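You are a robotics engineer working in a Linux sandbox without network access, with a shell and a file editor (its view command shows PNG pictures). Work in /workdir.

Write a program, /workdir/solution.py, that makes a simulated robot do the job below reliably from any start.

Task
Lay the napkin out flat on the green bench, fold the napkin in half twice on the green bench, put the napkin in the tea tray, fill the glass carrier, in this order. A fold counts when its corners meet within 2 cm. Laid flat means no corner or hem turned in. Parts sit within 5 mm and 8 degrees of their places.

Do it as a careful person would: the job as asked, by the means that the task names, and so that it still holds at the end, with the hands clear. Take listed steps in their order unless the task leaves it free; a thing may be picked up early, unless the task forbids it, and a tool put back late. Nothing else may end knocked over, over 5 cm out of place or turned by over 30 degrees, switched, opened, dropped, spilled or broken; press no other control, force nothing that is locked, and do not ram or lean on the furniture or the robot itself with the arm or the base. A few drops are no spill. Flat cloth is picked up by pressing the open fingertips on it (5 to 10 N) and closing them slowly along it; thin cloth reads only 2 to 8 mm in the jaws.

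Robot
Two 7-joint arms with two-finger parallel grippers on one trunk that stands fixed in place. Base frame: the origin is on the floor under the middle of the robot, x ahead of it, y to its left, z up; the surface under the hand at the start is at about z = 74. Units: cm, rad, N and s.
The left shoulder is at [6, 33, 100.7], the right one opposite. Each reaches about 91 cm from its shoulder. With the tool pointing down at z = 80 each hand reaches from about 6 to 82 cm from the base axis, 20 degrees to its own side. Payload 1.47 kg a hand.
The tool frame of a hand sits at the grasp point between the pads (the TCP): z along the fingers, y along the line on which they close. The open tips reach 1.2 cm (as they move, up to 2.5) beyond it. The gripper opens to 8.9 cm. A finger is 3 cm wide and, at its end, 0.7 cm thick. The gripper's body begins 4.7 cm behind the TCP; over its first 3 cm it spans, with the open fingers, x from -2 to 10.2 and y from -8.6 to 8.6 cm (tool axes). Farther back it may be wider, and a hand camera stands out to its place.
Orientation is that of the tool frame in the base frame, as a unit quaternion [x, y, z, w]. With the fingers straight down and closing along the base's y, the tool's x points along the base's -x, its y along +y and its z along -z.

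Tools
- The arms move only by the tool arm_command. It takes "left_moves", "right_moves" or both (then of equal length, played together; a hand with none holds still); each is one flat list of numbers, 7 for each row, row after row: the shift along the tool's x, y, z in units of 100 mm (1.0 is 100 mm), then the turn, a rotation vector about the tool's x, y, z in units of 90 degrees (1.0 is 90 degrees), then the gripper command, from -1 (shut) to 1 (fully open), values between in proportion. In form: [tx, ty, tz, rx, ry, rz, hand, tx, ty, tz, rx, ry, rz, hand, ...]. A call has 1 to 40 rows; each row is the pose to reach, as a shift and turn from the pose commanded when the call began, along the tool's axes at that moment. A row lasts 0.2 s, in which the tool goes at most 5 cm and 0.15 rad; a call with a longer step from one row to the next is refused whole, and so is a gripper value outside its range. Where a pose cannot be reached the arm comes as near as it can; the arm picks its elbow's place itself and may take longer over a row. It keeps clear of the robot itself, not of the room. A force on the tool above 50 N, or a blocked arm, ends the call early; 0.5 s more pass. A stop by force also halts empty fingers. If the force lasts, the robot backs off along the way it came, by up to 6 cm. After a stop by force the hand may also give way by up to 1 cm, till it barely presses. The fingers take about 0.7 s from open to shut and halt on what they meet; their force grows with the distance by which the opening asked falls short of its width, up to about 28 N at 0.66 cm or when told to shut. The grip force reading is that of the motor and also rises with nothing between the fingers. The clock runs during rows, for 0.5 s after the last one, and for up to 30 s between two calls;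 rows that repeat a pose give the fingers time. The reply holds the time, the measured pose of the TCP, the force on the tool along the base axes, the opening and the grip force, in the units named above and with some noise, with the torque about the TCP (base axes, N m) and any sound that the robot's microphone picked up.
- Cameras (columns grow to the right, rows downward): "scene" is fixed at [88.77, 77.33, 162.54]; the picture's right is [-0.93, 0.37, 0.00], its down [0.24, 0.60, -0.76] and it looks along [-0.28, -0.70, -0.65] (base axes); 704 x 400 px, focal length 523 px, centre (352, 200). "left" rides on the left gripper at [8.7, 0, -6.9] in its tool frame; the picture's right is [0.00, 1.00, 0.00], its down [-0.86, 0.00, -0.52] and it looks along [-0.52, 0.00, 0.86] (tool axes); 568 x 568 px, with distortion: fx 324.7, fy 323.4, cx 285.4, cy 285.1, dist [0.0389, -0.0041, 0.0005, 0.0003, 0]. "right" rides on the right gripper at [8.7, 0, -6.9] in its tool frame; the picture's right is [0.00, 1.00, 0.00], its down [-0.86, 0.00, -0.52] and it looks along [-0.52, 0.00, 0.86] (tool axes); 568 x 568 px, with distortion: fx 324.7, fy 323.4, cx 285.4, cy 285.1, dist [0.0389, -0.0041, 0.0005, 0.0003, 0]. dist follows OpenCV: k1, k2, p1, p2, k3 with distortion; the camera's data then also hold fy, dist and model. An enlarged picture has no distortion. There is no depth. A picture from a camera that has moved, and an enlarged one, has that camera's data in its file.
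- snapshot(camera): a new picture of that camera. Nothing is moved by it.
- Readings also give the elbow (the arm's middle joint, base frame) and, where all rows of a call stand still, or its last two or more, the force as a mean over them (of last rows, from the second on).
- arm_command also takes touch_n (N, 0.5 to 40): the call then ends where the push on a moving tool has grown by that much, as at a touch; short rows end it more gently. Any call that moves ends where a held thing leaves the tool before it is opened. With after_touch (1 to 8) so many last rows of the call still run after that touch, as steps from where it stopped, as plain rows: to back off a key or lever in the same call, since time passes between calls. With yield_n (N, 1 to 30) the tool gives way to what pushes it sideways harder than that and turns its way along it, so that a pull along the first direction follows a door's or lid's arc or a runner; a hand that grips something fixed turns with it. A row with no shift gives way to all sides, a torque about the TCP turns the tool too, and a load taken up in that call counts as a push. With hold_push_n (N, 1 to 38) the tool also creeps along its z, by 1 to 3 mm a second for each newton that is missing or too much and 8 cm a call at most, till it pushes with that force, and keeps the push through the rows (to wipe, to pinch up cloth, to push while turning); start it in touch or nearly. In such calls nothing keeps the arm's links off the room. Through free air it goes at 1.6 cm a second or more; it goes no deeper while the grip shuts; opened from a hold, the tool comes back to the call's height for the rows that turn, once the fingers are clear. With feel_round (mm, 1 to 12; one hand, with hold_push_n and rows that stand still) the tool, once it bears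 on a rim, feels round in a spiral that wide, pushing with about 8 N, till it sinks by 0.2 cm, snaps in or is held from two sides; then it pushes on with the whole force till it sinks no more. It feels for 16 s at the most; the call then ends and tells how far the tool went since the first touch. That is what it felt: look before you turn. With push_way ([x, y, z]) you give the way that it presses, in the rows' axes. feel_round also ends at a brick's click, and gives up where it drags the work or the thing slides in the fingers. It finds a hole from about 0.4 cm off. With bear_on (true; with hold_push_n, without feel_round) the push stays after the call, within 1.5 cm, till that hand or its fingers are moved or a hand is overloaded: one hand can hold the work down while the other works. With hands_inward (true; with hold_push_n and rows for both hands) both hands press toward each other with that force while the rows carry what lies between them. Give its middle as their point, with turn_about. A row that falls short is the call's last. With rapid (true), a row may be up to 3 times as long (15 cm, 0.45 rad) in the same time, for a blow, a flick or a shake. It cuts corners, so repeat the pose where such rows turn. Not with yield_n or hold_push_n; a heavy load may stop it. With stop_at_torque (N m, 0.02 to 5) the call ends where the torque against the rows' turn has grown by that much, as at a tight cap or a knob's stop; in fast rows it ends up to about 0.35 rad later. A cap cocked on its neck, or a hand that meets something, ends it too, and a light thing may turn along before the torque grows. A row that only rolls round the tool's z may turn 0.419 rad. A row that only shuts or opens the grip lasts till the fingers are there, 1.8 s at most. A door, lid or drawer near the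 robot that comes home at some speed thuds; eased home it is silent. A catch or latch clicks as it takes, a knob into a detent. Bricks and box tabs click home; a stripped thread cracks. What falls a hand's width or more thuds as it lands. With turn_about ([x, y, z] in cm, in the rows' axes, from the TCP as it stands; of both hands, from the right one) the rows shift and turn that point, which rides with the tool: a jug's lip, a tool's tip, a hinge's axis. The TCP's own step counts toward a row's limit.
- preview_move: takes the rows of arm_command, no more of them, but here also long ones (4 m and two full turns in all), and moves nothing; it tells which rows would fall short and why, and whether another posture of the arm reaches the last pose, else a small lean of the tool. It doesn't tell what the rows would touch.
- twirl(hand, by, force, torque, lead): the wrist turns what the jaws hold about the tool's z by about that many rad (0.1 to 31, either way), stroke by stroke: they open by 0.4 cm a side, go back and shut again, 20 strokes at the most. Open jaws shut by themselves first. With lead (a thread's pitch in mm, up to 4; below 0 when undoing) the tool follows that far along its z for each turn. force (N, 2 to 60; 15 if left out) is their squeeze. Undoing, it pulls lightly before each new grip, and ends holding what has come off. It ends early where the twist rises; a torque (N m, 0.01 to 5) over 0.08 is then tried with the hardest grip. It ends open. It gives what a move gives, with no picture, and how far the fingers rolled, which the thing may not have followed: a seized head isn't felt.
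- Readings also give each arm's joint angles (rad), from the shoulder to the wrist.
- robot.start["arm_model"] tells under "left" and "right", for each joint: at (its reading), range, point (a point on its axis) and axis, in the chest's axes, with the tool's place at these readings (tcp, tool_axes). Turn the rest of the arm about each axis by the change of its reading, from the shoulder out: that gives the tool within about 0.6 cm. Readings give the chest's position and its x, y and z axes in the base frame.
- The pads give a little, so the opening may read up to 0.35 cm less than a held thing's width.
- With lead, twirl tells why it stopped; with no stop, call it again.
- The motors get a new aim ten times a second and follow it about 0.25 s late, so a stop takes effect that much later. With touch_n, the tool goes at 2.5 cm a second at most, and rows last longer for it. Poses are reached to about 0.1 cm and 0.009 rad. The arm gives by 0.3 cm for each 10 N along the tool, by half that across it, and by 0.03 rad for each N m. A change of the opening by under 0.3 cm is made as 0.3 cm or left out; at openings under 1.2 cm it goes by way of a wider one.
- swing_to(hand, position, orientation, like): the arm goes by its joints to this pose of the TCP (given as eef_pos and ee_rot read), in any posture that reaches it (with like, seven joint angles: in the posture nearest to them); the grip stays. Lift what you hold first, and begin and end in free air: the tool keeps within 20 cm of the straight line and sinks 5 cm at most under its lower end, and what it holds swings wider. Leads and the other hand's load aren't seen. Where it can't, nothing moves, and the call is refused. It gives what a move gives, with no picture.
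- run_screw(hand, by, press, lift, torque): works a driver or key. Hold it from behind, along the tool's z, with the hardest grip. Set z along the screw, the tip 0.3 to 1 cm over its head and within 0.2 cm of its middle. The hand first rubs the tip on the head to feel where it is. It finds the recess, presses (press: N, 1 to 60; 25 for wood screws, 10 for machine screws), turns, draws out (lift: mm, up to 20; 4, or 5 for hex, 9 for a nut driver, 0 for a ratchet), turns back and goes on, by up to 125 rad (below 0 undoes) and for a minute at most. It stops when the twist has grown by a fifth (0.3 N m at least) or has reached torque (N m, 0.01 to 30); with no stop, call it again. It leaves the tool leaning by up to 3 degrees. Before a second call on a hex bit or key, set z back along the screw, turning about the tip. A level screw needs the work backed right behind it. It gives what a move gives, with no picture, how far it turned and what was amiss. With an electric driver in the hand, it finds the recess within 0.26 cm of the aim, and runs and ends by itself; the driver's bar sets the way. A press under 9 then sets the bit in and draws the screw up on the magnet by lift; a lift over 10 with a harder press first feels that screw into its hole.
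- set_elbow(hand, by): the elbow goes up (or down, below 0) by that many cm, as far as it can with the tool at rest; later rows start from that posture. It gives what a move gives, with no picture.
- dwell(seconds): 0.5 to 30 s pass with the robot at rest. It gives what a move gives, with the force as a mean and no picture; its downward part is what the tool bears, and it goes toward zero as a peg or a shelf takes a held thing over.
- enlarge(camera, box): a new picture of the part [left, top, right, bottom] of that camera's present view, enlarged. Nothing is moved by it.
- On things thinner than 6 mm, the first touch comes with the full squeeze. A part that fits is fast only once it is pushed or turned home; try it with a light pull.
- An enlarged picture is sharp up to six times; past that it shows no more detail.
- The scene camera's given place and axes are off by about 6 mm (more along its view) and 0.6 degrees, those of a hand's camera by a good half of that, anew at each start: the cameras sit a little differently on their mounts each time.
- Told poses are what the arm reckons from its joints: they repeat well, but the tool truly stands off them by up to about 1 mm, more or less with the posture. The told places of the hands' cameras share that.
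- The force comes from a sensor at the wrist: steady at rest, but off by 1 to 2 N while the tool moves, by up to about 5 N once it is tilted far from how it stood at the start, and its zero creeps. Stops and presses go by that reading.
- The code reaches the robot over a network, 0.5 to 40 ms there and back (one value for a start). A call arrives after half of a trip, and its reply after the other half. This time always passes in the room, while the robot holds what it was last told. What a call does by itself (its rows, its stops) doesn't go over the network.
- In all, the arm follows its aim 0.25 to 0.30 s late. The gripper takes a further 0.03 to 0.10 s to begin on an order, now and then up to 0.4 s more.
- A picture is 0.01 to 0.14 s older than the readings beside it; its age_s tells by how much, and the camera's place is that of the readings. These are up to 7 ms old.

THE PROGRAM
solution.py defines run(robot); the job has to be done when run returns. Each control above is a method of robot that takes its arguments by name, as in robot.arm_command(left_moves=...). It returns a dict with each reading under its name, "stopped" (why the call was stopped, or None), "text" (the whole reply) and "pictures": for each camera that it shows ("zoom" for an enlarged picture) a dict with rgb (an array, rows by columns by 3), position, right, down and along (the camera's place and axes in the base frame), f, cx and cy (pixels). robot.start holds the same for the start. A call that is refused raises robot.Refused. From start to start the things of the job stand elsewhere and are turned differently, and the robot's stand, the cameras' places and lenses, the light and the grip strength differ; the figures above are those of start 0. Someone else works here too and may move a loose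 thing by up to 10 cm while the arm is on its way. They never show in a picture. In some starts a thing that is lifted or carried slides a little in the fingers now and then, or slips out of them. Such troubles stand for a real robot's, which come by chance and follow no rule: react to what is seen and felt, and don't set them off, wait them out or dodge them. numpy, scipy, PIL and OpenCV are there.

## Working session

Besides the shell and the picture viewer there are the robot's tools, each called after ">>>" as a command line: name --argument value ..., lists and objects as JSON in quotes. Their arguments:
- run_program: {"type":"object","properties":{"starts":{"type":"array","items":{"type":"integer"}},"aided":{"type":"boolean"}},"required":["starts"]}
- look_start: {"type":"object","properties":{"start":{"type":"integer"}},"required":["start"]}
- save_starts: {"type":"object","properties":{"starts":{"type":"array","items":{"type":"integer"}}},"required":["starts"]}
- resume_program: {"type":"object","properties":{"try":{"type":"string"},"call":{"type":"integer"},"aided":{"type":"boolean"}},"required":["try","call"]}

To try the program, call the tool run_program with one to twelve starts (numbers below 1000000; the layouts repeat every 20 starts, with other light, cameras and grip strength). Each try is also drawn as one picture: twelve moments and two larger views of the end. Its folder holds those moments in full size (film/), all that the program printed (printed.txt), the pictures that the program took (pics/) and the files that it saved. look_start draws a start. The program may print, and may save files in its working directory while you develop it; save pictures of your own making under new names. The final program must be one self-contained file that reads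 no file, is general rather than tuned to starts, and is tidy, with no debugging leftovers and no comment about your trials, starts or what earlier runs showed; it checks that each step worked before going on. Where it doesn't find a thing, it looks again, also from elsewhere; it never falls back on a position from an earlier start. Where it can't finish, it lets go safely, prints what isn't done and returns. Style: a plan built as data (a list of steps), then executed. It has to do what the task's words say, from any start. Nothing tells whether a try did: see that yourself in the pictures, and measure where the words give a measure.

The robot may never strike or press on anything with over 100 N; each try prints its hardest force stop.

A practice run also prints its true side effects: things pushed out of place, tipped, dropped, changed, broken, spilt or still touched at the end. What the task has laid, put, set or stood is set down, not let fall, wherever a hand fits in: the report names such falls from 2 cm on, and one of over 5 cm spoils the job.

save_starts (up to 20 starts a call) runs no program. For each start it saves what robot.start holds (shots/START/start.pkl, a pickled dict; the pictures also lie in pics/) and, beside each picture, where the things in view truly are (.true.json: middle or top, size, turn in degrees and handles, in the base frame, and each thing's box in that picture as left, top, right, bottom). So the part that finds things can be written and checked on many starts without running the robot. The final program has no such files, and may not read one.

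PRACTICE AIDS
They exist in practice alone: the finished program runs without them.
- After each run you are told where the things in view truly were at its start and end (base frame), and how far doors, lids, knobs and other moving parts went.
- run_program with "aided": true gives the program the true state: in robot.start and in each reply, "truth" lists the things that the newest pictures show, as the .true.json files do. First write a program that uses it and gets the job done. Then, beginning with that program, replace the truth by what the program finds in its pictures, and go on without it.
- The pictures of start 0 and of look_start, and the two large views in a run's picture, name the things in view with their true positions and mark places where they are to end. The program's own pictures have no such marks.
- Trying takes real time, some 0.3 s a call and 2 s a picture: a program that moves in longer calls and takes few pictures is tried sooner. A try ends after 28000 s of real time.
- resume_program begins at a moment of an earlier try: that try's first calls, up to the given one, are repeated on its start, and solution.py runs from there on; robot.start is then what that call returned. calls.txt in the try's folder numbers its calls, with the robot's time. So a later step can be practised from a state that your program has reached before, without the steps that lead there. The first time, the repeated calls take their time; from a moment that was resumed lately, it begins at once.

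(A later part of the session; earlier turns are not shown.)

```bash
cd /workdir && cat parts/p4_things.py parts/p5_arms.py
```

```text
# ---------------------------------------------------------------- tray, glasses and carrier in a picture
def edge_points(chart, mask, beside):
    """Points on the edge of a mask, only where it borders on the mask `beside`."""
    edge = mask & ~ndimage.binary_erosion(mask) | ~mask & ndimage.binary_dilation(mask)
    return chart.grid[edge & (chart.distance(beside) < 0.35) & (chart.distance(~chart.seen) > 0.5)]


def bare_bench(chart):
    return ((chart.blur(chart.pale, 0.1) < 0.05) & (chart.blur(chart.blue, 0.1) < 0.12)
            & (chart.light > -0.9) & chart.seen)


def fit_outline(distance, points, guesses, tolerance):
    """The pose (x, y, turn) that puts most points on an outline, and which points these are."""
    guess = min(guesses, key=lambda pose: np.minimum(np.abs(distance(pose, points[::5])), 1).sum())
    for slack in (0.4, 0.4 * tolerance):
        guess = optimize.least_squares(distance, guess, args=(points,), loss="cauchy",
                                       f_scale=slack, x_scale=(1, 1, 8), max_nfev=30).x
    return np.array([*guess[:2], wrap(guess[2], 90)]), np.abs(distance(guess, points)) < tolerance


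def find_tray(view, near, half=40.0):
    """The tray's pose (x, y, turn), or None."""
    def blue_patch(chart):
        mask = (chart.blur(chart.blue - chart.red, 0.1) > 0.36) & chart.seen
        mask = ndimage.binary_opening(mask, iterations=2)
        return largest_patch(mask, mask)

    def distance(pose, points):
        foot, scale = chart.lifted(pose[:2], BENCH)
        rim = square_distance(points, pose[:2], pose[2], TRAY_HALF - TRAY_ROUND)
        base = square_distance(points, foot, pose[2], (TRAY_BASE - TRAY_ROUND) * scale)
        return np.minimum(rim, base) - TRAY_ROUND

    chart = Map(view, near, half, TRAY_RIM, cell=0.25)
    mask = blue_patch(chart)
    if mask.sum() * chart.cell ** 2 < 150:
        return None
    chart = Map(view, chart.grid[mask].mean(0), 24, TRAY_RIM)
    mask = blue_patch(chart)
    points = edge_points(chart, mask, bare_bench(chart))
    if len(points) < 900:
        return None
    centre, _, turn = cv2.minAreaRect(chart.grid[mask].astype(np.float32))
    pose, fitting = fit_outline(distance, points, [np.array([*centre, turn])], 0.5)
    return pose if fitting.mean() > 0.6 else None


def find_glasses(view, near, half=25.0):
    """The places of the glasses that stand on the bench, the clearest first."""
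    chart = Map(view, near, half, GLASS_RIM)
    pale = chart.blur(chart.pale, 0.1)
    solid = ((chart.blur(pale, 0.15) > 0.082) | (chart.blur(chart.blue, 0.15) > 0.15)
             | (chart.light < -0.9) | ~chart.seen)
    clear = chart.distance(solid) > 0.35
    radius = norm(np.stack(np.mgrid[-34:35, -34:35], -1)) * chart.cell - GLASS_RADIUS
    inside, outside = ((np.abs(radius - side) < 0.2).astype(np.float32) for side in (-0.25, 0.25))
    response = cv2.filter2D(np.clip(pale, -0.03, 0.05), -1,
                            inside / inside.sum() - outside / outside.sum())
    peaks = (response == ndimage.maximum_filter(response, 21)) & (response > 0.005)
    shifts = np.stack(np.mgrid[-6:7, -6:7], -1).reshape(-1, 2)
    found = []
    for centre in chart.grid[peaks & (chart.blur(solid, 1.3) < 0.4)]:
        ways = unit(np.arange(0, 360, 5))
        ways = ways[chart.sample(clear, centre + (GLASS_RADIUS + 0.3) * ways) > 0.5]
        if len(ways) < 36:
            continue
        for step in (0.07, 0.015):      # the mouth is paler than the bench round it
            centres = centre + step * shifts
            inner, outer = (chart.sample(pale, centres[:, None] + (GLASS_RADIUS + side) * ways)
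                            for side in (-0.15, 0.15))
            contrast = np.tanh((inner - outer) / 0.03).mean(1)
            centre = centres[contrast.argmax()]
        if contrast.max() > 0.38:
            found.append((contrast.max(), centre))
        find_glasses.scores.append((contrast.max(), centre))  # DBG
    glasses = []
    for _, centre in sorted(found, key=lambda entry: -entry[0]):
        if all(norm(centre - other) > 1.8 * GLASS_RADIUS for other in glasses):
            glasses.append(centre)
    return glasses
find_glasses.scores = []  # DBG


def ring_places(carrier):
    return carrier[:2] + RING_OFFSET * unit(carrier[2] + np.array([45.0, 135.0, 225.0, 315.0]))


def find_carrier(view, near, half=25.0):
    """The carrier's pose (x, y, turn), or None."""
    def steel_in(chart, least):
        tint = chart.blur(chart.red - chart.blue, 0.15)
        return ((chart.blur(chart.pale, 0.05) > least) & (np.abs(tint) < 0.15)
                & (chart.light > -1.0) & chart.seen)

    def distance(pose, points):
        places = ring_places(pose)
        rings, scale = chart.lifted(places, RING_HEIGHT)
        to_rings = np.abs(norm(points[:, None] - rings) - RING_RADIUS * scale) - WIRE * scale
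        to_floors = norm(points[:, None] - places) - FLOOR_RADIUS
        return np.minimum(to_rings, to_floors).min(1)

    chart = Map(view, near, half, cell=0.2)
    steel = steel_in(chart, 0.08) & (chart.blur(chart.red, 0.5) < 0.175)
    lump = chart.blur(steel, 3.5) - chart.blur(~bare_bench(chart) & chart.seen, 9.0)
    if lump.max() < 0.2:
        return None
    centre = chart.grid[np.unravel_index(lump.argmax(), lump.shape)]
    chart = Map(view, centre, 15, BENCH + 0.2, cell=0.08)
    points = edge_points(chart, steel_in(chart, 0.06), bare_bench(chart))
    points = points[norm(points - centre) < 11.5]
    if len(points) < 400:
        return None
    guesses = [np.array([*(centre + shift), turn]) for turn in range(0, 90, 10)
               for shift in itertools.product(np.arange(-3, 3.1, 0.75), repeat=2)]
    pose, fitting = fit_outline(distance, points, guesses, 0.2)
    mouths, scale = chart.lifted(ring_places(pose), GLASS_RIM)
    on_glass = norm(points[:, None] - mouths).min(1) < (GLASS_RADIUS + 0.4) * scale
    find_carrier.last = (chart, points, fitting.mean(), fitting[fitting | ~on_glass].mean())  # DBG
    return pose if fitting.mean() > 0.42 and fitting[fitting | ~on_glass].mean() > 0.7 else None


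def borne_out(poses):
    """Sightings of a thing, with None for those that differ from the newest; None if that stands alone."""
    newest = next((pose for pose in reversed(poses) if pose is not None), None)
    poses = [pose if pose is not None and norm(pose[:2] - newest[:2]) < 2.5 else None for pose in poses]
    return poses if sum(pose is not None for pose in poses) > 1 else None


def landmarks(view, tray, carrier):
    """Points of the tray, the carrier and the glasses that a view shows."""
    points = [at_height(glass, GLASS_RIM) for glass in find_glasses(view, view.place[:2], 35)]
    if carrier is not None:
        points += list(at_height(ring_places(carrier), (BENCH + RING_HEIGHT) / 2))
    if tray is not None:
        points += list(at_height(square(tray[:2], tray[2], TRAY_HALF), TRAY_RIM))
    return np.reshape(points, (-1, 3))


def calibrate(sightings):
    """The errors of both hand cameras that make sightings (hand, view, landmarks) agree."""
    points = np.vstack([marks for _, _, marks in sightings])
    same = ((norm(points[:, None] - points) < 2.8) & (points[:, None, 2] == points[:, 2])).astype(float)
    same /= same.sum(1, keepdims=True)

    def disagreement(errors):
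        mounts = dict(zip(HANDS, errors.reshape(2, 6)))
        places = []
        for hand, view, marks in sightings:
            true = View(view.picture, mounts[hand])
            rays = (marks - view.place) @ view.axes.T @ true.axes
            places.append(true.place + rays * (marks[:, 2:] - true.place[2]) / rays[:, 2:])
        places = np.vstack(places)[:, :2]
        return np.r_[(places - same @ places).ravel() / 0.06, errors / 0.4]

    errors = optimize.least_squares(disagreement, np.zeros(12), loss="soft_l1", f_scale=1.5).x
    calibrate.rms = 0.06 * np.sqrt(np.mean(disagreement(errors)[:-12] ** 2))  # DBG
    return dict(zip(HANDS, errors.reshape(2, 6)))


# ---------------------------------------------------------------- poses of a hand
@dataclass(frozen=True)
class Pose:
    """A hand's pose. The jaws close across yaw; lean is the way the fingers point off the vertical."""
    x: float
    y: float
    z: float
    yaw: float = 90.0
    lean_x: float = 0.0
    lean_y: float = 0.0
    grip: float = OPEN

    @property
    def xy(self):
        return np.array([self.x, self.y])

    @property
    def place(self):
        return np.array([self.x, self.y, self.z])

    @property
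    def lean(self):
        return np.array([self.lean_x, self.lean_y])

    @cached_property
    def axes(self):
        tilt = cv2.Rodrigues(np.radians([self.lean_y, -self.lean_x, 0.0]))[0]
        cos, sin = unit(self.yaw)
        return tilt @ np.array([[-cos, -sin, 0], [-sin, cos, 0], [0, 0, -1]])

    @property
    def tip(self):
        """The point between the fingertips."""
        return self.place + tip_length(self.grip) * self.axes[:, 2]

    @property
    def numbers(self):
        return np.array([self.x, self.y, self.z, self.yaw, self.lean_x, self.lean_y, self.grip])

    def but(self, xy=None, lean=None, **changes):
        if xy is not None:
            changes.update(x=xy[0], y=xy[1])
        if lean is not None:
            changes.update(lean_x=lean[0], lean_y=lean[1])
        return replace(self, **changes)

    def raised(self, height):
        return self.but(z=self.z + height)

    def over(self, height, surface=BENCH):
        """The same pose with the lowest point of the fingertips that high over a surface."""
        down = np.abs(self.axes[2])
        return self.but(z=surface + height + down @ [1.0, self.grip / 2 + 0.5, tip_length(self.grip)])

    def tip_at(self, xy):
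        """The same pose with the point between the fingertips over xy."""
        return self.but(xy=xy - tip_length(self.grip) * self.axes[:2, 2])


def tip_length(grip):
    """How far the fingertips reach beyond the TCP."""
    return np.interp(grip, (0, 2, 4.5, 6, 7.5, OPEN), (2.55, 2.55, 2.4, 2.15, 1.75, 1.2))


def wrist_of(hand, pose):
    along = pose.axes[:, 2]
    flange = pose.place - 24.7 * along
    across = SHOULDER[hand] - flange
    across = across - (across @ along) * along
    return flange + 7.6 * across / norm(across)


def bearing(hand, xy):
    return heading(xy - SHOULDER[hand][:2])


def elbow_of(hand, wrist):
    """The place of the elbow when it stands straight up between shoulder and wrist."""
    span = norm(wrist - SHOULDER[hand])
    way = (wrist - SHOULDER[hand]) / span
    up = np.array([0, 0, 1.0]) - way[2] * way
    along = np.clip((span ** 2 + 29.8 ** 2 - 35.1 ** 2) / (2 * span), -29.8, 29.8)
    return SHOULDER[hand] + along * way + math.sqrt(29.8 ** 2 - along ** 2) * up / norm(up)


def within_reach(hand, pose):
    """Whether the arm takes this pose: wrist bent, last joint inside its range, camera off the bench."""
    wrist = wrist_of(hand, pose)
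    forearm = wrist - elbow_of(hand, wrist)
    return (14 < norm(wrist - SHOULDER[hand]) < 62.7 and forearm @ pose.axes[:, 2] < 0.9 * norm(forearm)
            and norm((wrist - SHOULDER[hand])[:2]) > 10 and norm(pose.xy - SHOULDER[hand][:2]) > 24
            and 22 < pose.yaw - bearing(hand, pose.xy) < 338
            and pose.z + pose.axes[2] @ (10.9, 0, -6.3) > BENCH + 1.8)


def leant_to_reach(hand, pose):
    """The pose with as much outward lean added as the arm needs to reach it."""
    for extra in range(0, 60, 2):
        leant = pose.but(lean=pose.lean + extra * unit(bearing(hand, pose.xy)))
        if norm(wrist_of(hand, leant) - SHOULDER[hand]) < 61.5 or norm(leant.lean) > 52:
            break
    return leant


def tips_pose(hand, xy, height, yaw, grip=0.0, lean=(0, 0)):
    """The pose that has the fingertips this high over xy, leaning outward if the reach asks for it."""
    for extra in range(0, 60, 2):
        pose = Pose(0, 0, 0, yaw, *(lean + extra * unit(bearing(hand, xy))), grip).over(height).tip_at(xy)
        if norm(wrist_of(hand, pose) - SHOULDER[hand]) < 61.5 or norm(pose.lean) > 52:
            break
    return pose


def hand_points(pose):
    """Points that fill the shape of the fingers, the gripper and its camera."""
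    half, tip = pose.grip / 2, tip_length(pose.grip)
    flare = 5.0 + 0.8 * half
    boxes = [((-2.3, 2.3), (-flare, flare), (-8, -4.4)), ((-3.7, 3.7), (-5.2, 5.2), (-15, -8)),
             ((-5.6, -3.7), (-2.5, 2.5), (-12, -7.7)), ((7.4, 10.9), (-1.5, 1.5), (-10, -6.3)),
             ((3.7, 9), (0, 0), (-12, -12))]
    for side in (-1, 1):
        boxes += [((-1.5, 1.5), (side * half, side * (half + 0.7)), (tip - 0.8, tip)),
                  ((-1.5, 1.5), (side * half, side * (half + 1.4)), (-1.5, tip - 0.8)),
                  ((-1.8, 1.8), (side * half, side * (half + 3.0)), (-4.4, -2.5))]
    points = [np.stack(np.meshgrid(*[np.linspace(a, b, 1 + math.ceil(abs(b - a) / 1.6)) for a, b in box]), -1)
              for box in boxes]
    return pose.place + np.vstack([box.reshape(-1, 3) for box in points]) @ pose.axes.T


def arm_points(hand, pose):
    """Points along the middle of the wrist and the forearm, with the elbow up."""
    wrist = wrist_of(hand, pose)
    stem = pose.place - np.arange(16, 29, 3)[:, None] * pose.axes[:, 2]
    return np.vstack([stem, np.linspace(wrist, elbow_of(hand, wrist), 12)])


def gap_between(poses):
    """The least distance between the two arms."""
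    parts = [[(hand_points(poses[hand]), 0.3), (arm_points(hand, poses[hand]), 5.0)] for hand in HANDS]
    return min(cKDTree(a).query(b)[0].min() - ra - rb for (a, ra), (b, rb) in itertools.product(*parts))


def leant_apart(poses):
    """Poses with the wrists leant to their own sides, as far as is needed to keep the arms apart."""
    for extra in range(0, 36, 4):
        leant = {hand: leant_to_reach(hand, pose.but(lean_y=pose.lean_y - extra * SIDE[hand]))
                 for hand, pose in poses.items()}
        if len(poses) < 2 or gap_between(leant) > 6:
            break
    return leant


def distance_from(posts, points):
    """The least distance of points from upright cylinders, given as rows (x, y, radius, top)."""
    points = points[:, None]
    beside, above = norm(points[..., :2] - posts[:, :2]) - posts[:, 2], points[..., 2] - posts[:, 3]
    outside = np.hypot(np.maximum(beside, 0), np.maximum(above, 0))
    return (outside + np.minimum(np.maximum(beside, above), 0)).min(initial=99.0)


def clearance(pose, posts):
    return distance_from(posts, hand_points(pose))


# ---------------------------------------------------------------- moving the arms
class Arms:
    """Moves both arms through poses and keeps their newest readings."""

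    def __init__(self, robot):
        self.robot, self.reading = robot, robot.start
        self.grip = {hand: self.width(hand) if robot.start[hand + "_gripper_force"] < 8 else 0.0
                     for hand in HANDS}
        self.mounts = {hand: np.zeros(6) for hand in HANDS}
        self.aside = {"left": 36.0, "right": -45.0}     # y at which an idle hand waits

    def width(self, hand):
        return self.reading[hand + "_gripper_width"]

    def holds(self, hand):
        """Whether a hand is shut on something."""
        return self.grip[hand] < 1.3 and self.width(hand) > 0.07

    def force(self, hand):
        return np.array(self.reading[hand + "_wrist_force"])

    def pose(self, hand):
        place = np.array(self.reading[hand + "_eef_pos"], float)
        axes = Rotation.from_quat(self.reading[hand + "_ee_rot"]).as_matrix()
        lean = axes[:2, 2] / np.sinc(np.arccos(np.clip(-axes[2, 2], -1, 1)) / np.pi) * 180 / np.pi
        yaw = -heading((Pose(0, 0, 0, 0, *lean).axes.T @ axes)[:2, 0])
        roll = np.degrees(self.reading[hand + "_joint angles"][6]) * SIDE[hand]
        rough = bearing(hand, place[:2]) + 180 + roll
        return Pose(*place, rough + wrap(yaw - rough), *lean, self.grip[hand])

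    def look(self, hand):
        return View(self.robot.snapshot(camera=hand)["pictures"][hand], self.mounts[hand])

    def move(self, *stops, step=4.5, fast=False, **options):
        """Go through stops, each a dict of poses by hand, with "step" for its own cm per row.

        Returns why the move was stopped, or None.
        """
        now = {hand: self.pose(hand).numbers for hand in HANDS if any(hand in stop for stop in stops)}
        rows = []
        for stop in stops:
            goal = {hand: stop[hand].numbers if hand in stop else now[hand] for hand in now}
            count = stop.get("rows", 1)
            for hand in now:
                change = goal[hand] - now[hand]
                count = max(count, math.ceil(norm(change[:3]) / stop.get("step", 9.0 if fast else step)),
                            math.ceil(norm(change[3:6]) / (20 if fast else 7.5)))
            rows += [{hand: Pose(*(now[hand] + (goal[hand] - now[hand]) * (k + 1) / count)) for hand in now}
                     for k in range(count)]
            now = goal
        while rows:
            count = 1
            while count < min(len(rows), 40) and all(
                    np.abs(pose.numbers - rows[0][hand].numbers)[3:6].sum() < 150
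                    for hand, pose in rows[count].items()):
                count += 1
            part, rows = rows[:count], rows[count:]
            moves = {hand + "_moves": [number for row in part for number in self.row(hand, row[hand])]
                     for hand in now}
            try:
                self.reading = self.robot.arm_command(**moves, **options, **({"rapid": True} if fast else {}))
            except self.robot.Refused as refusal:
                trace("refused", refusal)  # DBG
                return str(refusal)
            trace_move(self, part[-1])  # DBG
            self.grip.update({hand: pose.grip for hand, pose in part[-1].items()})
            if self.reading["stopped"]:
                return self.reading["stopped"]
            if "out of reach" in self.reading["text"]:
                return "out of reach"
        return None

    def row(self, hand, goal):
        """A pose as a row of arm_command."""
        now = self.pose(hand)
        turn = Rotation.from_matrix(now.axes.T @ goal.axes).as_rotvec()
        numbers = [*((goal.place - now.place) @ now.axes / 10), *(turn / (np.pi / 2)),
                   np.clip(2 * goal.grip / OPEN - 1, -1, 1)]
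        return [float(number) for number in numbers]

    def arrived(self, poses, slack=0.5):
        return all(norm(self.pose(hand).place - pose.place) < slack
                   and norm((self.pose(hand).numbers - pose.numbers)[3:6]) < 4 for hand, pose in poses.items())

    def untwist(self, hand):
        """Swing an arm whose joints have drifted back to the posture with the elbow straight up."""
        joints = self.reading[hand + "_joint angles"]
        if self.holds(hand) or abs(joints[2]) < 0.7 and abs(joints[4]) < 1.4 and joints[5] > 0:
            return
        pose, side = self.pose(hand), SIDE[hand]
        way = bearing(hand, pose.xy)
        pose = pose.but(z=max(pose.z, CLEAR + 4), yaw=np.clip(pose.yaw, way + 40, way + 320))
        pose = leant_to_reach(hand, pose)
        like = np.radians([-side * way, 0, 0, 120, 0, 70, side * (pose.yaw - way - 180)])
        try:
            self.reading = self.robot.swing_to(hand=hand, position=pose.place.tolist(), like=like.tolist(),
                                               orientation=Rotation.from_matrix(pose.axes).as_quat().tolist())
            trace_move(self, {hand: pose})  # DBG
        except self.robot.Refused as refusal:
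            trace("refused swing", refusal)  # DBG
            return

    def raise_elbows(self):
        """Bring up an elbow that has swung aside, toward the other arm."""
        for hand in HANDS:
            upright = elbow_of(hand, wrist_of(hand, self.pose(hand)))
            if SIDE[hand] * (upright - self.reading[hand + "_elbow"])[1] > 9:
                trace("   elbow", hand, upright, self.reading[hand + "_elbow"])  # DBG
                with contextlib.suppress(self.robot.Refused):
                    self.reading = self.robot.set_elbow(hand=hand, by=20)
                trace("   elbow now", self.reading[hand + "_elbow"], self.reading["time_s"])  # DBG

    def least_gap(self, *stops):
        """The least distance between the arms on the way through stops."""
        now, gaps = {hand: self.pose(hand) for hand in HANDS}, []
        for stop in stops:
            goal = {**now, **stop}
            gaps += [gap_between({hand: Pose(*between(now[hand].numbers, goal[hand].numbers, share))
                                  for hand in HANDS}) for share in np.linspace(0, 1, 7)[1:]]
            now = goal
        return min(gaps)

    def route(self, poses):
        """Stops that lead to poses and keep the arms apart, by a bow to the side if need be; or None."""
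        now = {hand: self.pose(hand) for hand in HANDS}
        need = min(5.0, gap_between(now), max(1.5, gap_between({**now, **poses}))) - 0.5
        for bow in (0, 8, 16):
            wide = [{hand: leant_to_reach(hand, ends[hand].but(y=ends[hand].y + bow * SIDE[hand]))
                     for hand in poses} for ends in (now, poses)]
            stops = wide * bool(bow) + [poses]
            if self.least_gap(*stops) > need:
                return stops
        trace("   no route", self.least_gap(poses), need)  # DBG
        return None

    def withdraw(self):
        """Raise both hands, after drawing the left one out from under the right arm if it is there."""
        self.raise_elbows()
        left, right = (self.pose(hand) for hand in HANDS)

        def stops(aside):
            drawn = {"left": left.but(y=left.y + aside, z=left.z + aside / 4), "right": right.raised(aside / 2)}
            return drawn, {hand: leant_to_reach(hand, pose.but(z=CLEAR)) for hand, pose in drawn.items()}

        self.move(*max(map(stops, (0, 8, 16, 24)), key=lambda way: min(4.0, self.least_gap(*way))), step=4.0)

    def park(self, hand):
        """Take a hand to the side, out of the other hand's way."""
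        pose = Pose(38, self.aside[hand], CLEAR + 8, np.clip(self.pose(hand).yaw, 60, 270), grip=self.grip[hand])
        if norm(self.pose(hand).place - pose.place) > 2:
            self.travel({hand: pose}, make_way=False)

    def travel(self, poses, make_way=True):
        """Take hands to poses, over everything on the bench. Returns whether they got there."""
        high = poses
        if any(pose.z < CLEAR for pose in poses.values()):
            high = leant_apart({hand: pose.but(z=max(pose.z, CLEAR)) for hand, pose in poses.items()})
        for _ in range(2):
            low = {hand: self.pose(hand) for hand in poses if self.pose(hand).z < CLEAR - 0.5}
            if low:
                self.move(leant_apart({hand: pose.but(z=CLEAR) for hand, pose in low.items()}), fast=True)
            for hand in HANDS:
                if make_way and hand not in poses and not self.holds(hand) and self.least_gap(high, poses) < 12:
                    self.park(hand)
            for hand in poses:
                self.untwist(hand)
            self.raise_elbows()
            stops = self.route(high)
            if stops is None:
                return False
            if high != poses:
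                stops += [high, {**poses, "step": 5.0}]
            if self.move(*stops, fast=True) is None and self.arrived(poses):
                return True
        return False
```

```bash
cd /workdir && cat parts/p6_bench.py parts/p7_pinch.py
```

```text
# ---------------------------------------------------------------- what stands where
class Bench:
    """Finds the things on the bench and remembers where they were last seen."""

    def __init__(self, arms):
        self.arms = arms
        self.napkin = self.tray = self.carrier = None
        self.glasses = []           # those that stand on the bench
        self.filled = set()         # the rings of the carrier that hold one
        self.front = 0.0            # x of the bench's front edge
        self.strays = []            # where the last view seemed to show a thing out of place
        self.known = False          # whether all this is up to date

    def posts(self, without=None):
        """Everything that a hand must keep clear of, as upright cylinders."""
        posts = [(*glass, GLASS_RADIUS, GLASS_RIM) for glass in self.glasses if glass is not without]
        posts += [(*ring, FLOOR_RADIUS, RING_HEIGHT + WIRE) for ring in ring_places(self.carrier)]
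        posts += [(*ring_places(self.carrier)[ring], GLASS_RADIUS, GLASS_RIM + SEAT) for ring in self.filled]
        posts.append((*self.carrier[:2], 1.5, HANDLE_TOP - 0.3))
        corners = square(self.tray[:2], self.tray[2], TRAY_HALF - 0.4)
        for a, b in zip(corners, np.roll(corners, 1, 0)):
            posts += [(*point, 0.55, TRAY_RIM) for point in np.linspace(a, b, 26)[1:-1]]
        return np.array(posts)

    def surface(self, xy):
        """The height of what lies under a place."""
        return TRAY_FLOOR if square_distance(xy, self.tray[:2], self.tray[2], TRAY_HALF) < 0 else BENCH

    def view_pose(self, hand, centre, height, yaw):
        """The pose, if any, that has the camera this high over a place and the fingers beside it."""
        for tilt in (16, 22, 10, 4):
            pose = Pose(0, 0, 0, yaw, *(-tilt * unit(yaw)))
            eye = at_height(centre + 0.01 * height * (tilt - 16) * unit(yaw), BENCH + height)
            pose = Pose(*(eye - pose.axes @ CAMERA), yaw, *pose.lean)
            if within_reach(hand, pose):
                return pose
        return None

    def view(self, hand, centre, height, yaws):
        """Look down on a place, from the first of the yaws that the arm reaches, else from nearer."""
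        arms, other = self.arms, HANDS[hand == "left"]
        if not arms.holds(other) and norm(arms.pose(other).xy - centre) < 28:
            arms.park(other)
        for back, yaw in itertools.product(range(0, 30, 3), yaws):
            pose = self.view_pose(hand, centre - back * unit(bearing(hand, centre)), height, yaw)
            if pose is None or arms.holds(other) and gap_between({hand: pose, other: arms.pose(other)}) < 6:
                continue
            if arms.travel({hand: pose.but(grip=0.0) if arms.holds(hand) else pose}):
                return arms.look(hand)
        raise Failure("no view of the bench could be reached")

    def handy_yaws(self, hand, yaws=(90, 180, 270)):
        return sorted(yaws, key=lambda yaw: abs(yaw - self.arms.pose(hand).yaw))

    def survey(self):
        """Find everything from several sides, and from that the errors of the hands' cameras."""
        scene = View(self.arms.robot.start["pictures"]["scene"])
        middle = np.array([50.0, -15.0])
        cloth = Cloth(Map(scene, middle, 45, BENCH + 2, cell=0.25))
        heap = cloth.centre if cloth.found else middle
        tray, carrier = find_tray(scene, middle, 70), find_carrier(scene, middle, 45)
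        tray = heap - (0, 30) if tray is None else tray[:2]
        carrier = heap + (0, 30) if carrier is None else carrier[:2]
        trace("scene", heap, tray, carrier)  # DBG
        self.napkin = heap if self.napkin is None else self.napkin
        self.arms.aside["right"] = tray[1] - 4
        beside = np.array([(self.front_in(scene, heap) + carrier[0]) / 2, carrier[1]])
        tour = [("left", beside, 36, 45), ("left", carrier, 24, 150), ("left", beside, 36, 260)]
        turns = self.handy_yaws("right", (70, 270))
        tour += [("right", tray, 42, turns[0]), ("right", (tray + heap) / 2, 30, 180),
                 ("right", heap + (0, 6), 45, turns[1])]
        search = [("left", np.array([x, y]), 45, 180) for x, y in ((33, 15), (33, 0), (58, 20), (58, 0))]
        search += [("right", np.array([x, y]), 45, 180) for x, y in ((45, -55), (58, -35), (45, -15))]
        views = []
        for count, (hand, centre, height, yaw) in enumerate(tour + search, 1):
            views.append((hand, self.view(hand, centre, height, [yaw, 180])))
            if count >= len(tour) and self.take_stock(views):
                self.known = True
                return
        raise Failure("the tray, the carrier or the glasses were not found")

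    def take_stock(self, views):
        """Calibrate the cameras on these views and note what they show. True if nothing is missing."""
        trays, carriers = ([find(view, view.place[:2], 35) for _, view in views] for find in (find_tray, find_carrier))
        trays, carriers = borne_out(trays), borne_out(carriers)
        if trays is None or carriers is None:
            return False
        self.arms.mounts = calibrate([(hand, view, landmarks(view, tray, carrier))
                                      for (hand, view), tray, carrier in zip(views, trays, carriers)])
        views = [View(view.picture, self.arms.mounts[hand]) for hand, view in views]
        trays, carriers = ([pose for view, rough in zip(views, roughs) if rough is not None
                            and (pose := find(view, rough[:2], 25)) is not None]
                           for find, roughs in ((find_tray, trays), (find_carrier, carriers)))
        if not trays or not carriers:
            return False
        self.tray = trays[0]
        self.note_carrier(carriers[0])
        seen = np.reshape([glass for view in views for glass in find_glasses(view, view.place[:2], 35)
                           if norm(glass - ring_places(self.carrier)).min() > 4.5], (-1, 2))
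        self.glasses = []
        for glass in seen:
            same = seen[norm(seen - glass) < 1]
            if len(same) > 1 and all(norm(glass - known) > 4 for known in self.glasses):
                self.glasses.append(same.mean(0))
        self.front = min(self.front_in(view, view.place[:2]) for view in views)
        trace("stock", self.arms.mounts, "rms %.3f" % calibrate.rms, self.tray, self.carrier, self.glasses, self.front)  # DBG
        return len(self.glasses) + len(self.filled) >= 4

    def front_in(self, view, near):
        """The least x at which a view shows the green bench."""
        chart = Map(view, near, 40, cell=0.5)
        green = ndimage.binary_opening(bare_bench(chart), iterations=2)
        return chart.grid[largest_patch(green, green)][:, 0].min(initial=near[0])

    def note_carrier(self, pose):
        """Note the carrier's pose, with its rings numbered as before. Returns whether it has stayed put."""
        old = pose if self.carrier is None else self.carrier
        self.carrier = np.array([*pose[:2], old[2] + wrap(pose[2] - old[2], 90)])
        return norm(ring_places(self.carrier) - ring_places(old)).max() < 2

    def shows_stray(self, view):
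        """Follow the tray in a view. Returns whether it seems to show a glass or the carrier in a new place."""
        near = view.place[:2]
        tray, carrier = find_tray(view, near), find_carrier(view, near, 35)
        if tray is not None and norm(tray[:2] - self.tray[:2]) > 0.6:
            trace("   tray now", tray, self.tray)  # DBG
            self.tray = tray
        known, before = np.vstack([*self.glasses, ring_places(self.carrier)]), self.strays
        # Seen aslant, the foot of a glass can pass for its mouth.
        self.strays = [glass for glass in find_glasses(view, near, 35)
                       if 1.5 + 0.2 * norm(glass - near) < norm(glass - known).min() < 12]
        if carrier is not None and 1.5 < norm(carrier[:2] - self.carrier[:2]) < 15:
            self.strays.append(carrier[:2])
        if self.strays: trace("   strays", self.strays, near)  # DBG
        if any(norm(place - other) < 1.5 for place in self.strays for other in before):
            raise Moved("a glass or the carrier has been moved")
        return bool(self.strays)

    def see_napkin(self, hand="right", whole=True, height=45.0, z=BENCH + 0.2):
        """The napkin as seen from above, whole if it can be."""
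        best = None
        for attempt, shift in enumerate([(0, 0), (0, 0), (8, 0), (-8, 0), (0, -20), (0, 20)]):
            order = np.roll(self.handy_yaws(hand), -attempt)
            view = self.view(hand, self.napkin + shift, height + 3 * min(attempt, 2), order)
            if self.shows_stray(view) and attempt == 0:
                continue
            cloth = Cloth(Map(view, view.place[:2], 40, z, cell=0.2))
            if cloth.found:
                self.napkin = (cloth.outline.min(0) + cloth.outline.max(0)) / 2
                cloth = Cloth(Map(view, self.napkin, 28, z), self.front + 1.5)
                trace_cloth(cloth)  # DBG
                if cloth.found and (cloth.whole or not whole):
                    return cloth
                if cloth.found and best is not None:
                    return max(best, cloth, key=lambda seen: seen.area)
                best = cloth if cloth.found else None
        raise Failure("the napkin was not found")

    def see_both_ways(self, height, z, aside=(0, 0)):
        """The napkin from above with the hand turned two opposite ways, so that the camera's errors cancel."""
        views = [self.view("right", self.napkin + aside, height, [yaw]) for yaw in self.handy_yaws("right", (90, 270))]
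        try:
            for view in views:
                self.shows_stray(view)
        except Moved:
            self.survey()
        cloths = [Cloth(Map(view, self.napkin, 26, z), self.front + 1.5) for view in views]
        if not all(cloth.found for cloth in cloths):
            raise Failure("the napkin is no longer where it lay")
        for cloth in cloths: trace_cloth(cloth, "both")  # DBG
        return cloths

    def free_spot(self):
        """The centre and turn at which the flat napkin has most room and is well in reach."""
        posts = self.posts()
        nearest = max(32.0, self.front + 3.0) + NAPKIN / 2
        margins = posts[:, 2] + 0.8 * (posts[:, 3] > TRAY_RIM)

        def merit(spot):
            room = (square_distance(posts[:, :2], spot[:2], spot[2], NAPKIN / 2) - margins).min()
            return min(room, 2 + 0.2 * (room - 2)) - 0.1 * (spot[0] - nearest) - 0.04 * abs(spot[2])

        spots = itertools.product(nearest + np.arange(0, 4, 1.5),
                                  np.arange(self.tray[1] + 24, self.tray[1] + 48, 0.25), range(-10, 11, 2))
        spot = max(map(np.array, spots), key=merit)
        return spot[:2], spot[2]


# ---------------------------------------------------------------- pinching cloth
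PINCH = 3.2                         # opening of the jaws for a pinch at a corner: a wider pleat turns the hem in
SPREAD = 0.6                        # the jaws open this much wider to draw the pleat flat again
ALONG, INSIDE = 2.2, 1.6            # the middle of that pinch: along one hem, and in from it
LEANS = sorted(range(-42, 43, 7), key=abs)


@dataclass(eq=False)
class Hold:
    """How a hand takes the napkin: its pose with the open fingertips on the cloth."""
    pose: Pose
    cost: float = 0.0
    tip: Tip = None
    way: float = None       # heading of the finger that moves; None if both close on the middle
    trail: float = 0.0      # how far the fingers lean back along the cloth as they lay it down
    shut: float = 0.0       # the opening with which they carry it

    @property
    def pleat(self):
        return self.pose.grip / 2

    def outward(self, pose):
        """The way in which the moving finger opens when the hand is at a pose."""
        return np.zeros(2) if self.way is None else unit(self.way + pose.yaw - self.pose.yaw)

    def with_jaws(self, pose, grip):
        """A pose with the jaws opened or shut."""
        return pose.but(xy=pose.xy + self.outward(pose) * (grip - pose.grip) / 2, grip=grip)

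    def carried_to(self, pose):
        """The hold after the shut hand has carried it to a pose."""
        turn, pose = pose.yaw - self.pose.yaw, self.with_jaws(pose, self.pose.grip)
        tip = replace(self.tip, xy=pose.tip[:2] + turned(self.tip.xy - self.pose.tip[:2], turn),
                      hems=tuple(hem + turn for hem in self.tip.hems))
        return Hold(pose, 0.0, tip, self.way + turn)


class Fingers:
    """Pinches pleats in the napkin, and lets them go again."""

    def __init__(self, arms, bench):
        self.arms, self.bench = arms, bench

    def pressing(self, hand, xy, yaw, grip, leans=LEANS, play=2.0):
        """The most upright hold, if any, with both fingertips on the bench or in the tray and room for the hand."""
        posts, holds, tray = self.bench.posts(), [], self.bench.tray
        fingers = xy + np.linspace(-0.5, 0.5, 5)[:, None] * (grip + 1.4) * unit(yaw + 90)
        outside = square_distance(fingers, tray[:2], tray[2], TRAY_HALF)
        if outside.min() < 0 and outside.max() > -1:
            return None
        yaw = bearing(hand, xy) + (yaw - bearing(hand, xy)) % 360
        for lean in leans:
            pose = Pose(0, 0, 0, yaw, *(lean * unit(yaw)), grip).over(0, self.bench.surface(xy)).tip_at(xy)
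            ends = [pose.but(xy=pose.xy + side * play * unit(yaw + 90)) for side in (1, -1)]
            if len(holds) < 3 and all(within_reach(hand, end) for end in ends + [pose.over(6)]):
                room = min(clearance(pose, posts), distance_from(posts, arm_points(hand, pose)) - 4.5)
                holds.append(Hold(pose, abs(lean) / 20 + 2 * max(0.0, 1.0 - room) if room > 0.25 else np.inf))
        best = min(holds, key=lambda hold: hold.cost, default=None)
        return best if best and np.isfinite(best.cost) else None

    def options(self, hand, tip):
        """The ways for a hand to pinch a tip, with the jaws closing along one of its hems."""
        holds, wider = [], 0.0 if tip.is_corner or tip.missing is not None else 1.3
        for side, turn in itertools.product((0, 1), (90, 270)):
            hem = tip.hems[side]
            xy = tip.xy + (ALONG + 0.8 * wider) * unit(hem) + INSIDE * unit(hem + 90 - 180 * side)
            hold = self.pressing(hand, xy, hem + 180 + turn, PINCH + wider)
            if hold:
                cost = hold.cost + abs(hold.pose.yaw - 150) / 400 + 2 * tip.cramped[side]
                holds.append(Hold(hold.pose, cost, tip, hem + 180))
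        return holds

    def aim(self, hand, hold):
        """The hold corrected by a close look, or None if the cloth is no longer there."""
        if hold.tip.shared is not None:     # the outline may be that of a lower layer
            return hold
        cloth = Cloth(Map(self.arms.look(hand), hold.tip.xy, 12, BENCH + 0.2, cell=0.06))
        trace_cloth(cloth, "aim", [hold.tip.xy, hold.pose.tip[:2]])  # DBG
        if not cloth.found:
            return None
        tips = [tip for tip in cloth.tips() if tip.is_corner
                and norm(tip.xy - hold.tip.xy) < (2.5 if tip.match > 0.9 else 1.2)]
        places = np.array([tip.xy for tip in tips]) if tips else cloth.outline
        shift = places[norm(places - hold.tip.xy).argmin()] - hold.tip.xy
        trace("   aim", hand, shift, [round(t.match, 2) for t in tips])  # DBG
        if norm(shift) > 2.5:
            return None
        if not tips:        # an edge that stands off the bench shows aside
            shift = shift * (0.0 if hold.tip.is_corner else 0.5)
        aimed = replace(hold, tip=replace(hold.tip, xy=hold.tip.xy + shift),
                        pose=hold.pose.but(xy=hold.pose.xy + shift))
        return aimed if clearance(aimed.pose, self.bench.posts()) > 0.15 else hold

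    def approach(self, holds):
        """Bring the hands over their holds."""
        return self.arms.travel({hand: hold.pose.over(5.5) for hand, hold in holds.items()})

    def touch_down(self, poses, thickness=0.05):
        """Set the fingertips on the cloth. Returns the poses that the hands then have, or None."""
        if self.arms.move({hand: pose.raised(1.4) for hand, pose in poses.items()},
                          {**{hand: pose.raised(thickness) for hand, pose in poses.items()}, "step": 0.5}):
            return None
        return {hand: self.arms.pose(hand) for hand in poses}

    def pinch(self, holds):
        """Press the fingertips on the cloth, close them and lift a little. Returns the holds that took."""
        arms, down = self.arms, self.touch_down({hand: hold.pose for hand, hold in holds.items()})
        if down:
            shut = {hand: holds[hand].with_jaws(pose, 0.0) for hand, pose in down.items()}
            arms.move({**down, "rows": 3}, {**shut, "rows": 4}, hold_push_n=7)
        arms.move({hand: arms.pose(hand).raised(2.5) for hand in holds}, step=1.5)
        trace("   lifted", [arms.width(h) for h in holds])  # DBG
        weak = {hand: arms.pose(hand).but(grip=2.0) for hand in holds if arms.holds(hand) and arms.width(hand) < 0.1}
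        if weak:
            arms.move({**weak, "rows": 2})
        return self.still_held(holds)

    def gather(self, holds):
        """Pinch several layers at once. The jaws shut off the bench, or they would squeeze the lowest one out."""
        arms, down = self.arms, self.touch_down({hand: hold.pose for hand, hold in holds.items()}, 0.25)

        def raked(hand, share):
            grip = between(down[hand].grip, 1.8, share)
            return holds[hand].with_jaws(down[hand], grip).raised(tip_length(grip) - tip_length(down[hand].grip))

        if down:
            arms.move(*({hand: raked(hand, share) for hand in holds}
                        for share in (0, 0, 0, 0.15, 0.3, 0.45, 0.6, 0.8, 1, 1)), hold_push_n=9)
            trace_gaps("   gathered %s" % [(arms.width(h), arms.force(h)[2]) for h in holds])  # DBG
            arms.move({hand: arms.pose(hand).raised(0.5 + 0.03 * arms.force(hand)[2]) for hand in holds})
            arms.move({hand: arms.pose(hand).but(grip=hold.shut).over(0.4, self.bench.surface(hold.pose.tip[:2]))
                       for hand, hold in holds.items()})
            trace_gaps("   shut %s" % [arms.width(h) for h in holds])  # DBG
        return self.still_held(holds)

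    def still_held(self, holds):
        return {hand: hold for hand, hold in holds.items() if self.arms.holds(hand)}

    def iron(self, holds, pull=0.0):
        """Press the pleats on the bench and open the fingers on them, which draws them flat; then pull."""
        arms = self.arms
        arms.move({hand: arms.pose(hand).over(0.1, self.bench.surface(arms.pose(hand).tip[:2])) for hand in holds},
                  step=0.8)
        down = {hand: arms.pose(hand) for hand in holds}
        spread = {hand: hold.with_jaws(down[hand], hold.pose.grip + SPREAD).but(z=down[hand].z - 0.25)
                  for hand, hold in holds.items()}
        pulled = {hand: pose.but(xy=pose.xy + pull * holds[hand].outward(pose)) for hand, pose in spread.items()}
        arms.move({**down, "rows": 2}, {**spread, "rows": 4}, {**pulled, "step": 0.9}, hold_push_n=4)
        trace("   ironed", [(arms.pose(h).z, arms.force(h)) for h in holds])  # DBG
        arms.move({hand: arms.pose(hand).over(5) for hand in holds}, step=2.0)

    def stroke(self, strokes, push=4.0):
        """Press shut fingers on the cloth and slide it, each hand from one place to another."""
        poses = {}
        for hand, (start, end) in strokes.items():
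            holds = [self.pressing(hand, start, yaw, 0.0) for yaw in range(0, 360, 30)]
            holds = [hold for hold in holds if hold and clearance(hold.pose.tip_at(end), self.bench.posts()) > 0.25]
            if holds:
                poses[hand] = min(holds, key=lambda hold: hold.cost + abs(hold.pose.yaw - 150) / 100).pose
        trace("   stroke", {h: (strokes[h][1] - strokes[h][0], p.numbers[3:6]) for h, p in poses.items()})  # DBG
        arms = self.arms
        if poses and arms.travel({hand: pose.over(4) for hand, pose in poses.items()}):
            down = self.touch_down(poses)
            if down:
                arms.move({**down, "rows": 3}, {**{hand: pose.tip_at(strokes[hand][1]) for hand, pose in down.items()},
                                                "step": 0.8}, hold_push_n=push)
                trace("   stroked", [arms.force(h) for h in poses])  # DBG
            arms.move({hand: arms.pose(hand).raised(3) for hand in poses}, step=1.5)

    def give_up(self):
        """Lower whatever cloth is still held as far as there is room, and let it go."""
        arms, low = self.arms, {}
        for hand in filter(arms.holds, HANDS):
            pose, posts = arms.pose(hand), self.bench.posts()
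            low[hand] = next((pose.over(height) for height in (1, 3, 6, 10, 15)
                              if clearance(pose.over(height).but(grip=3), posts) > 1), pose)
        if low:
            arms.move(low, step=3.0)
            arms.move({**{hand: arms.pose(hand).but(grip=3.0) for hand in low}, "rows": 2})
```

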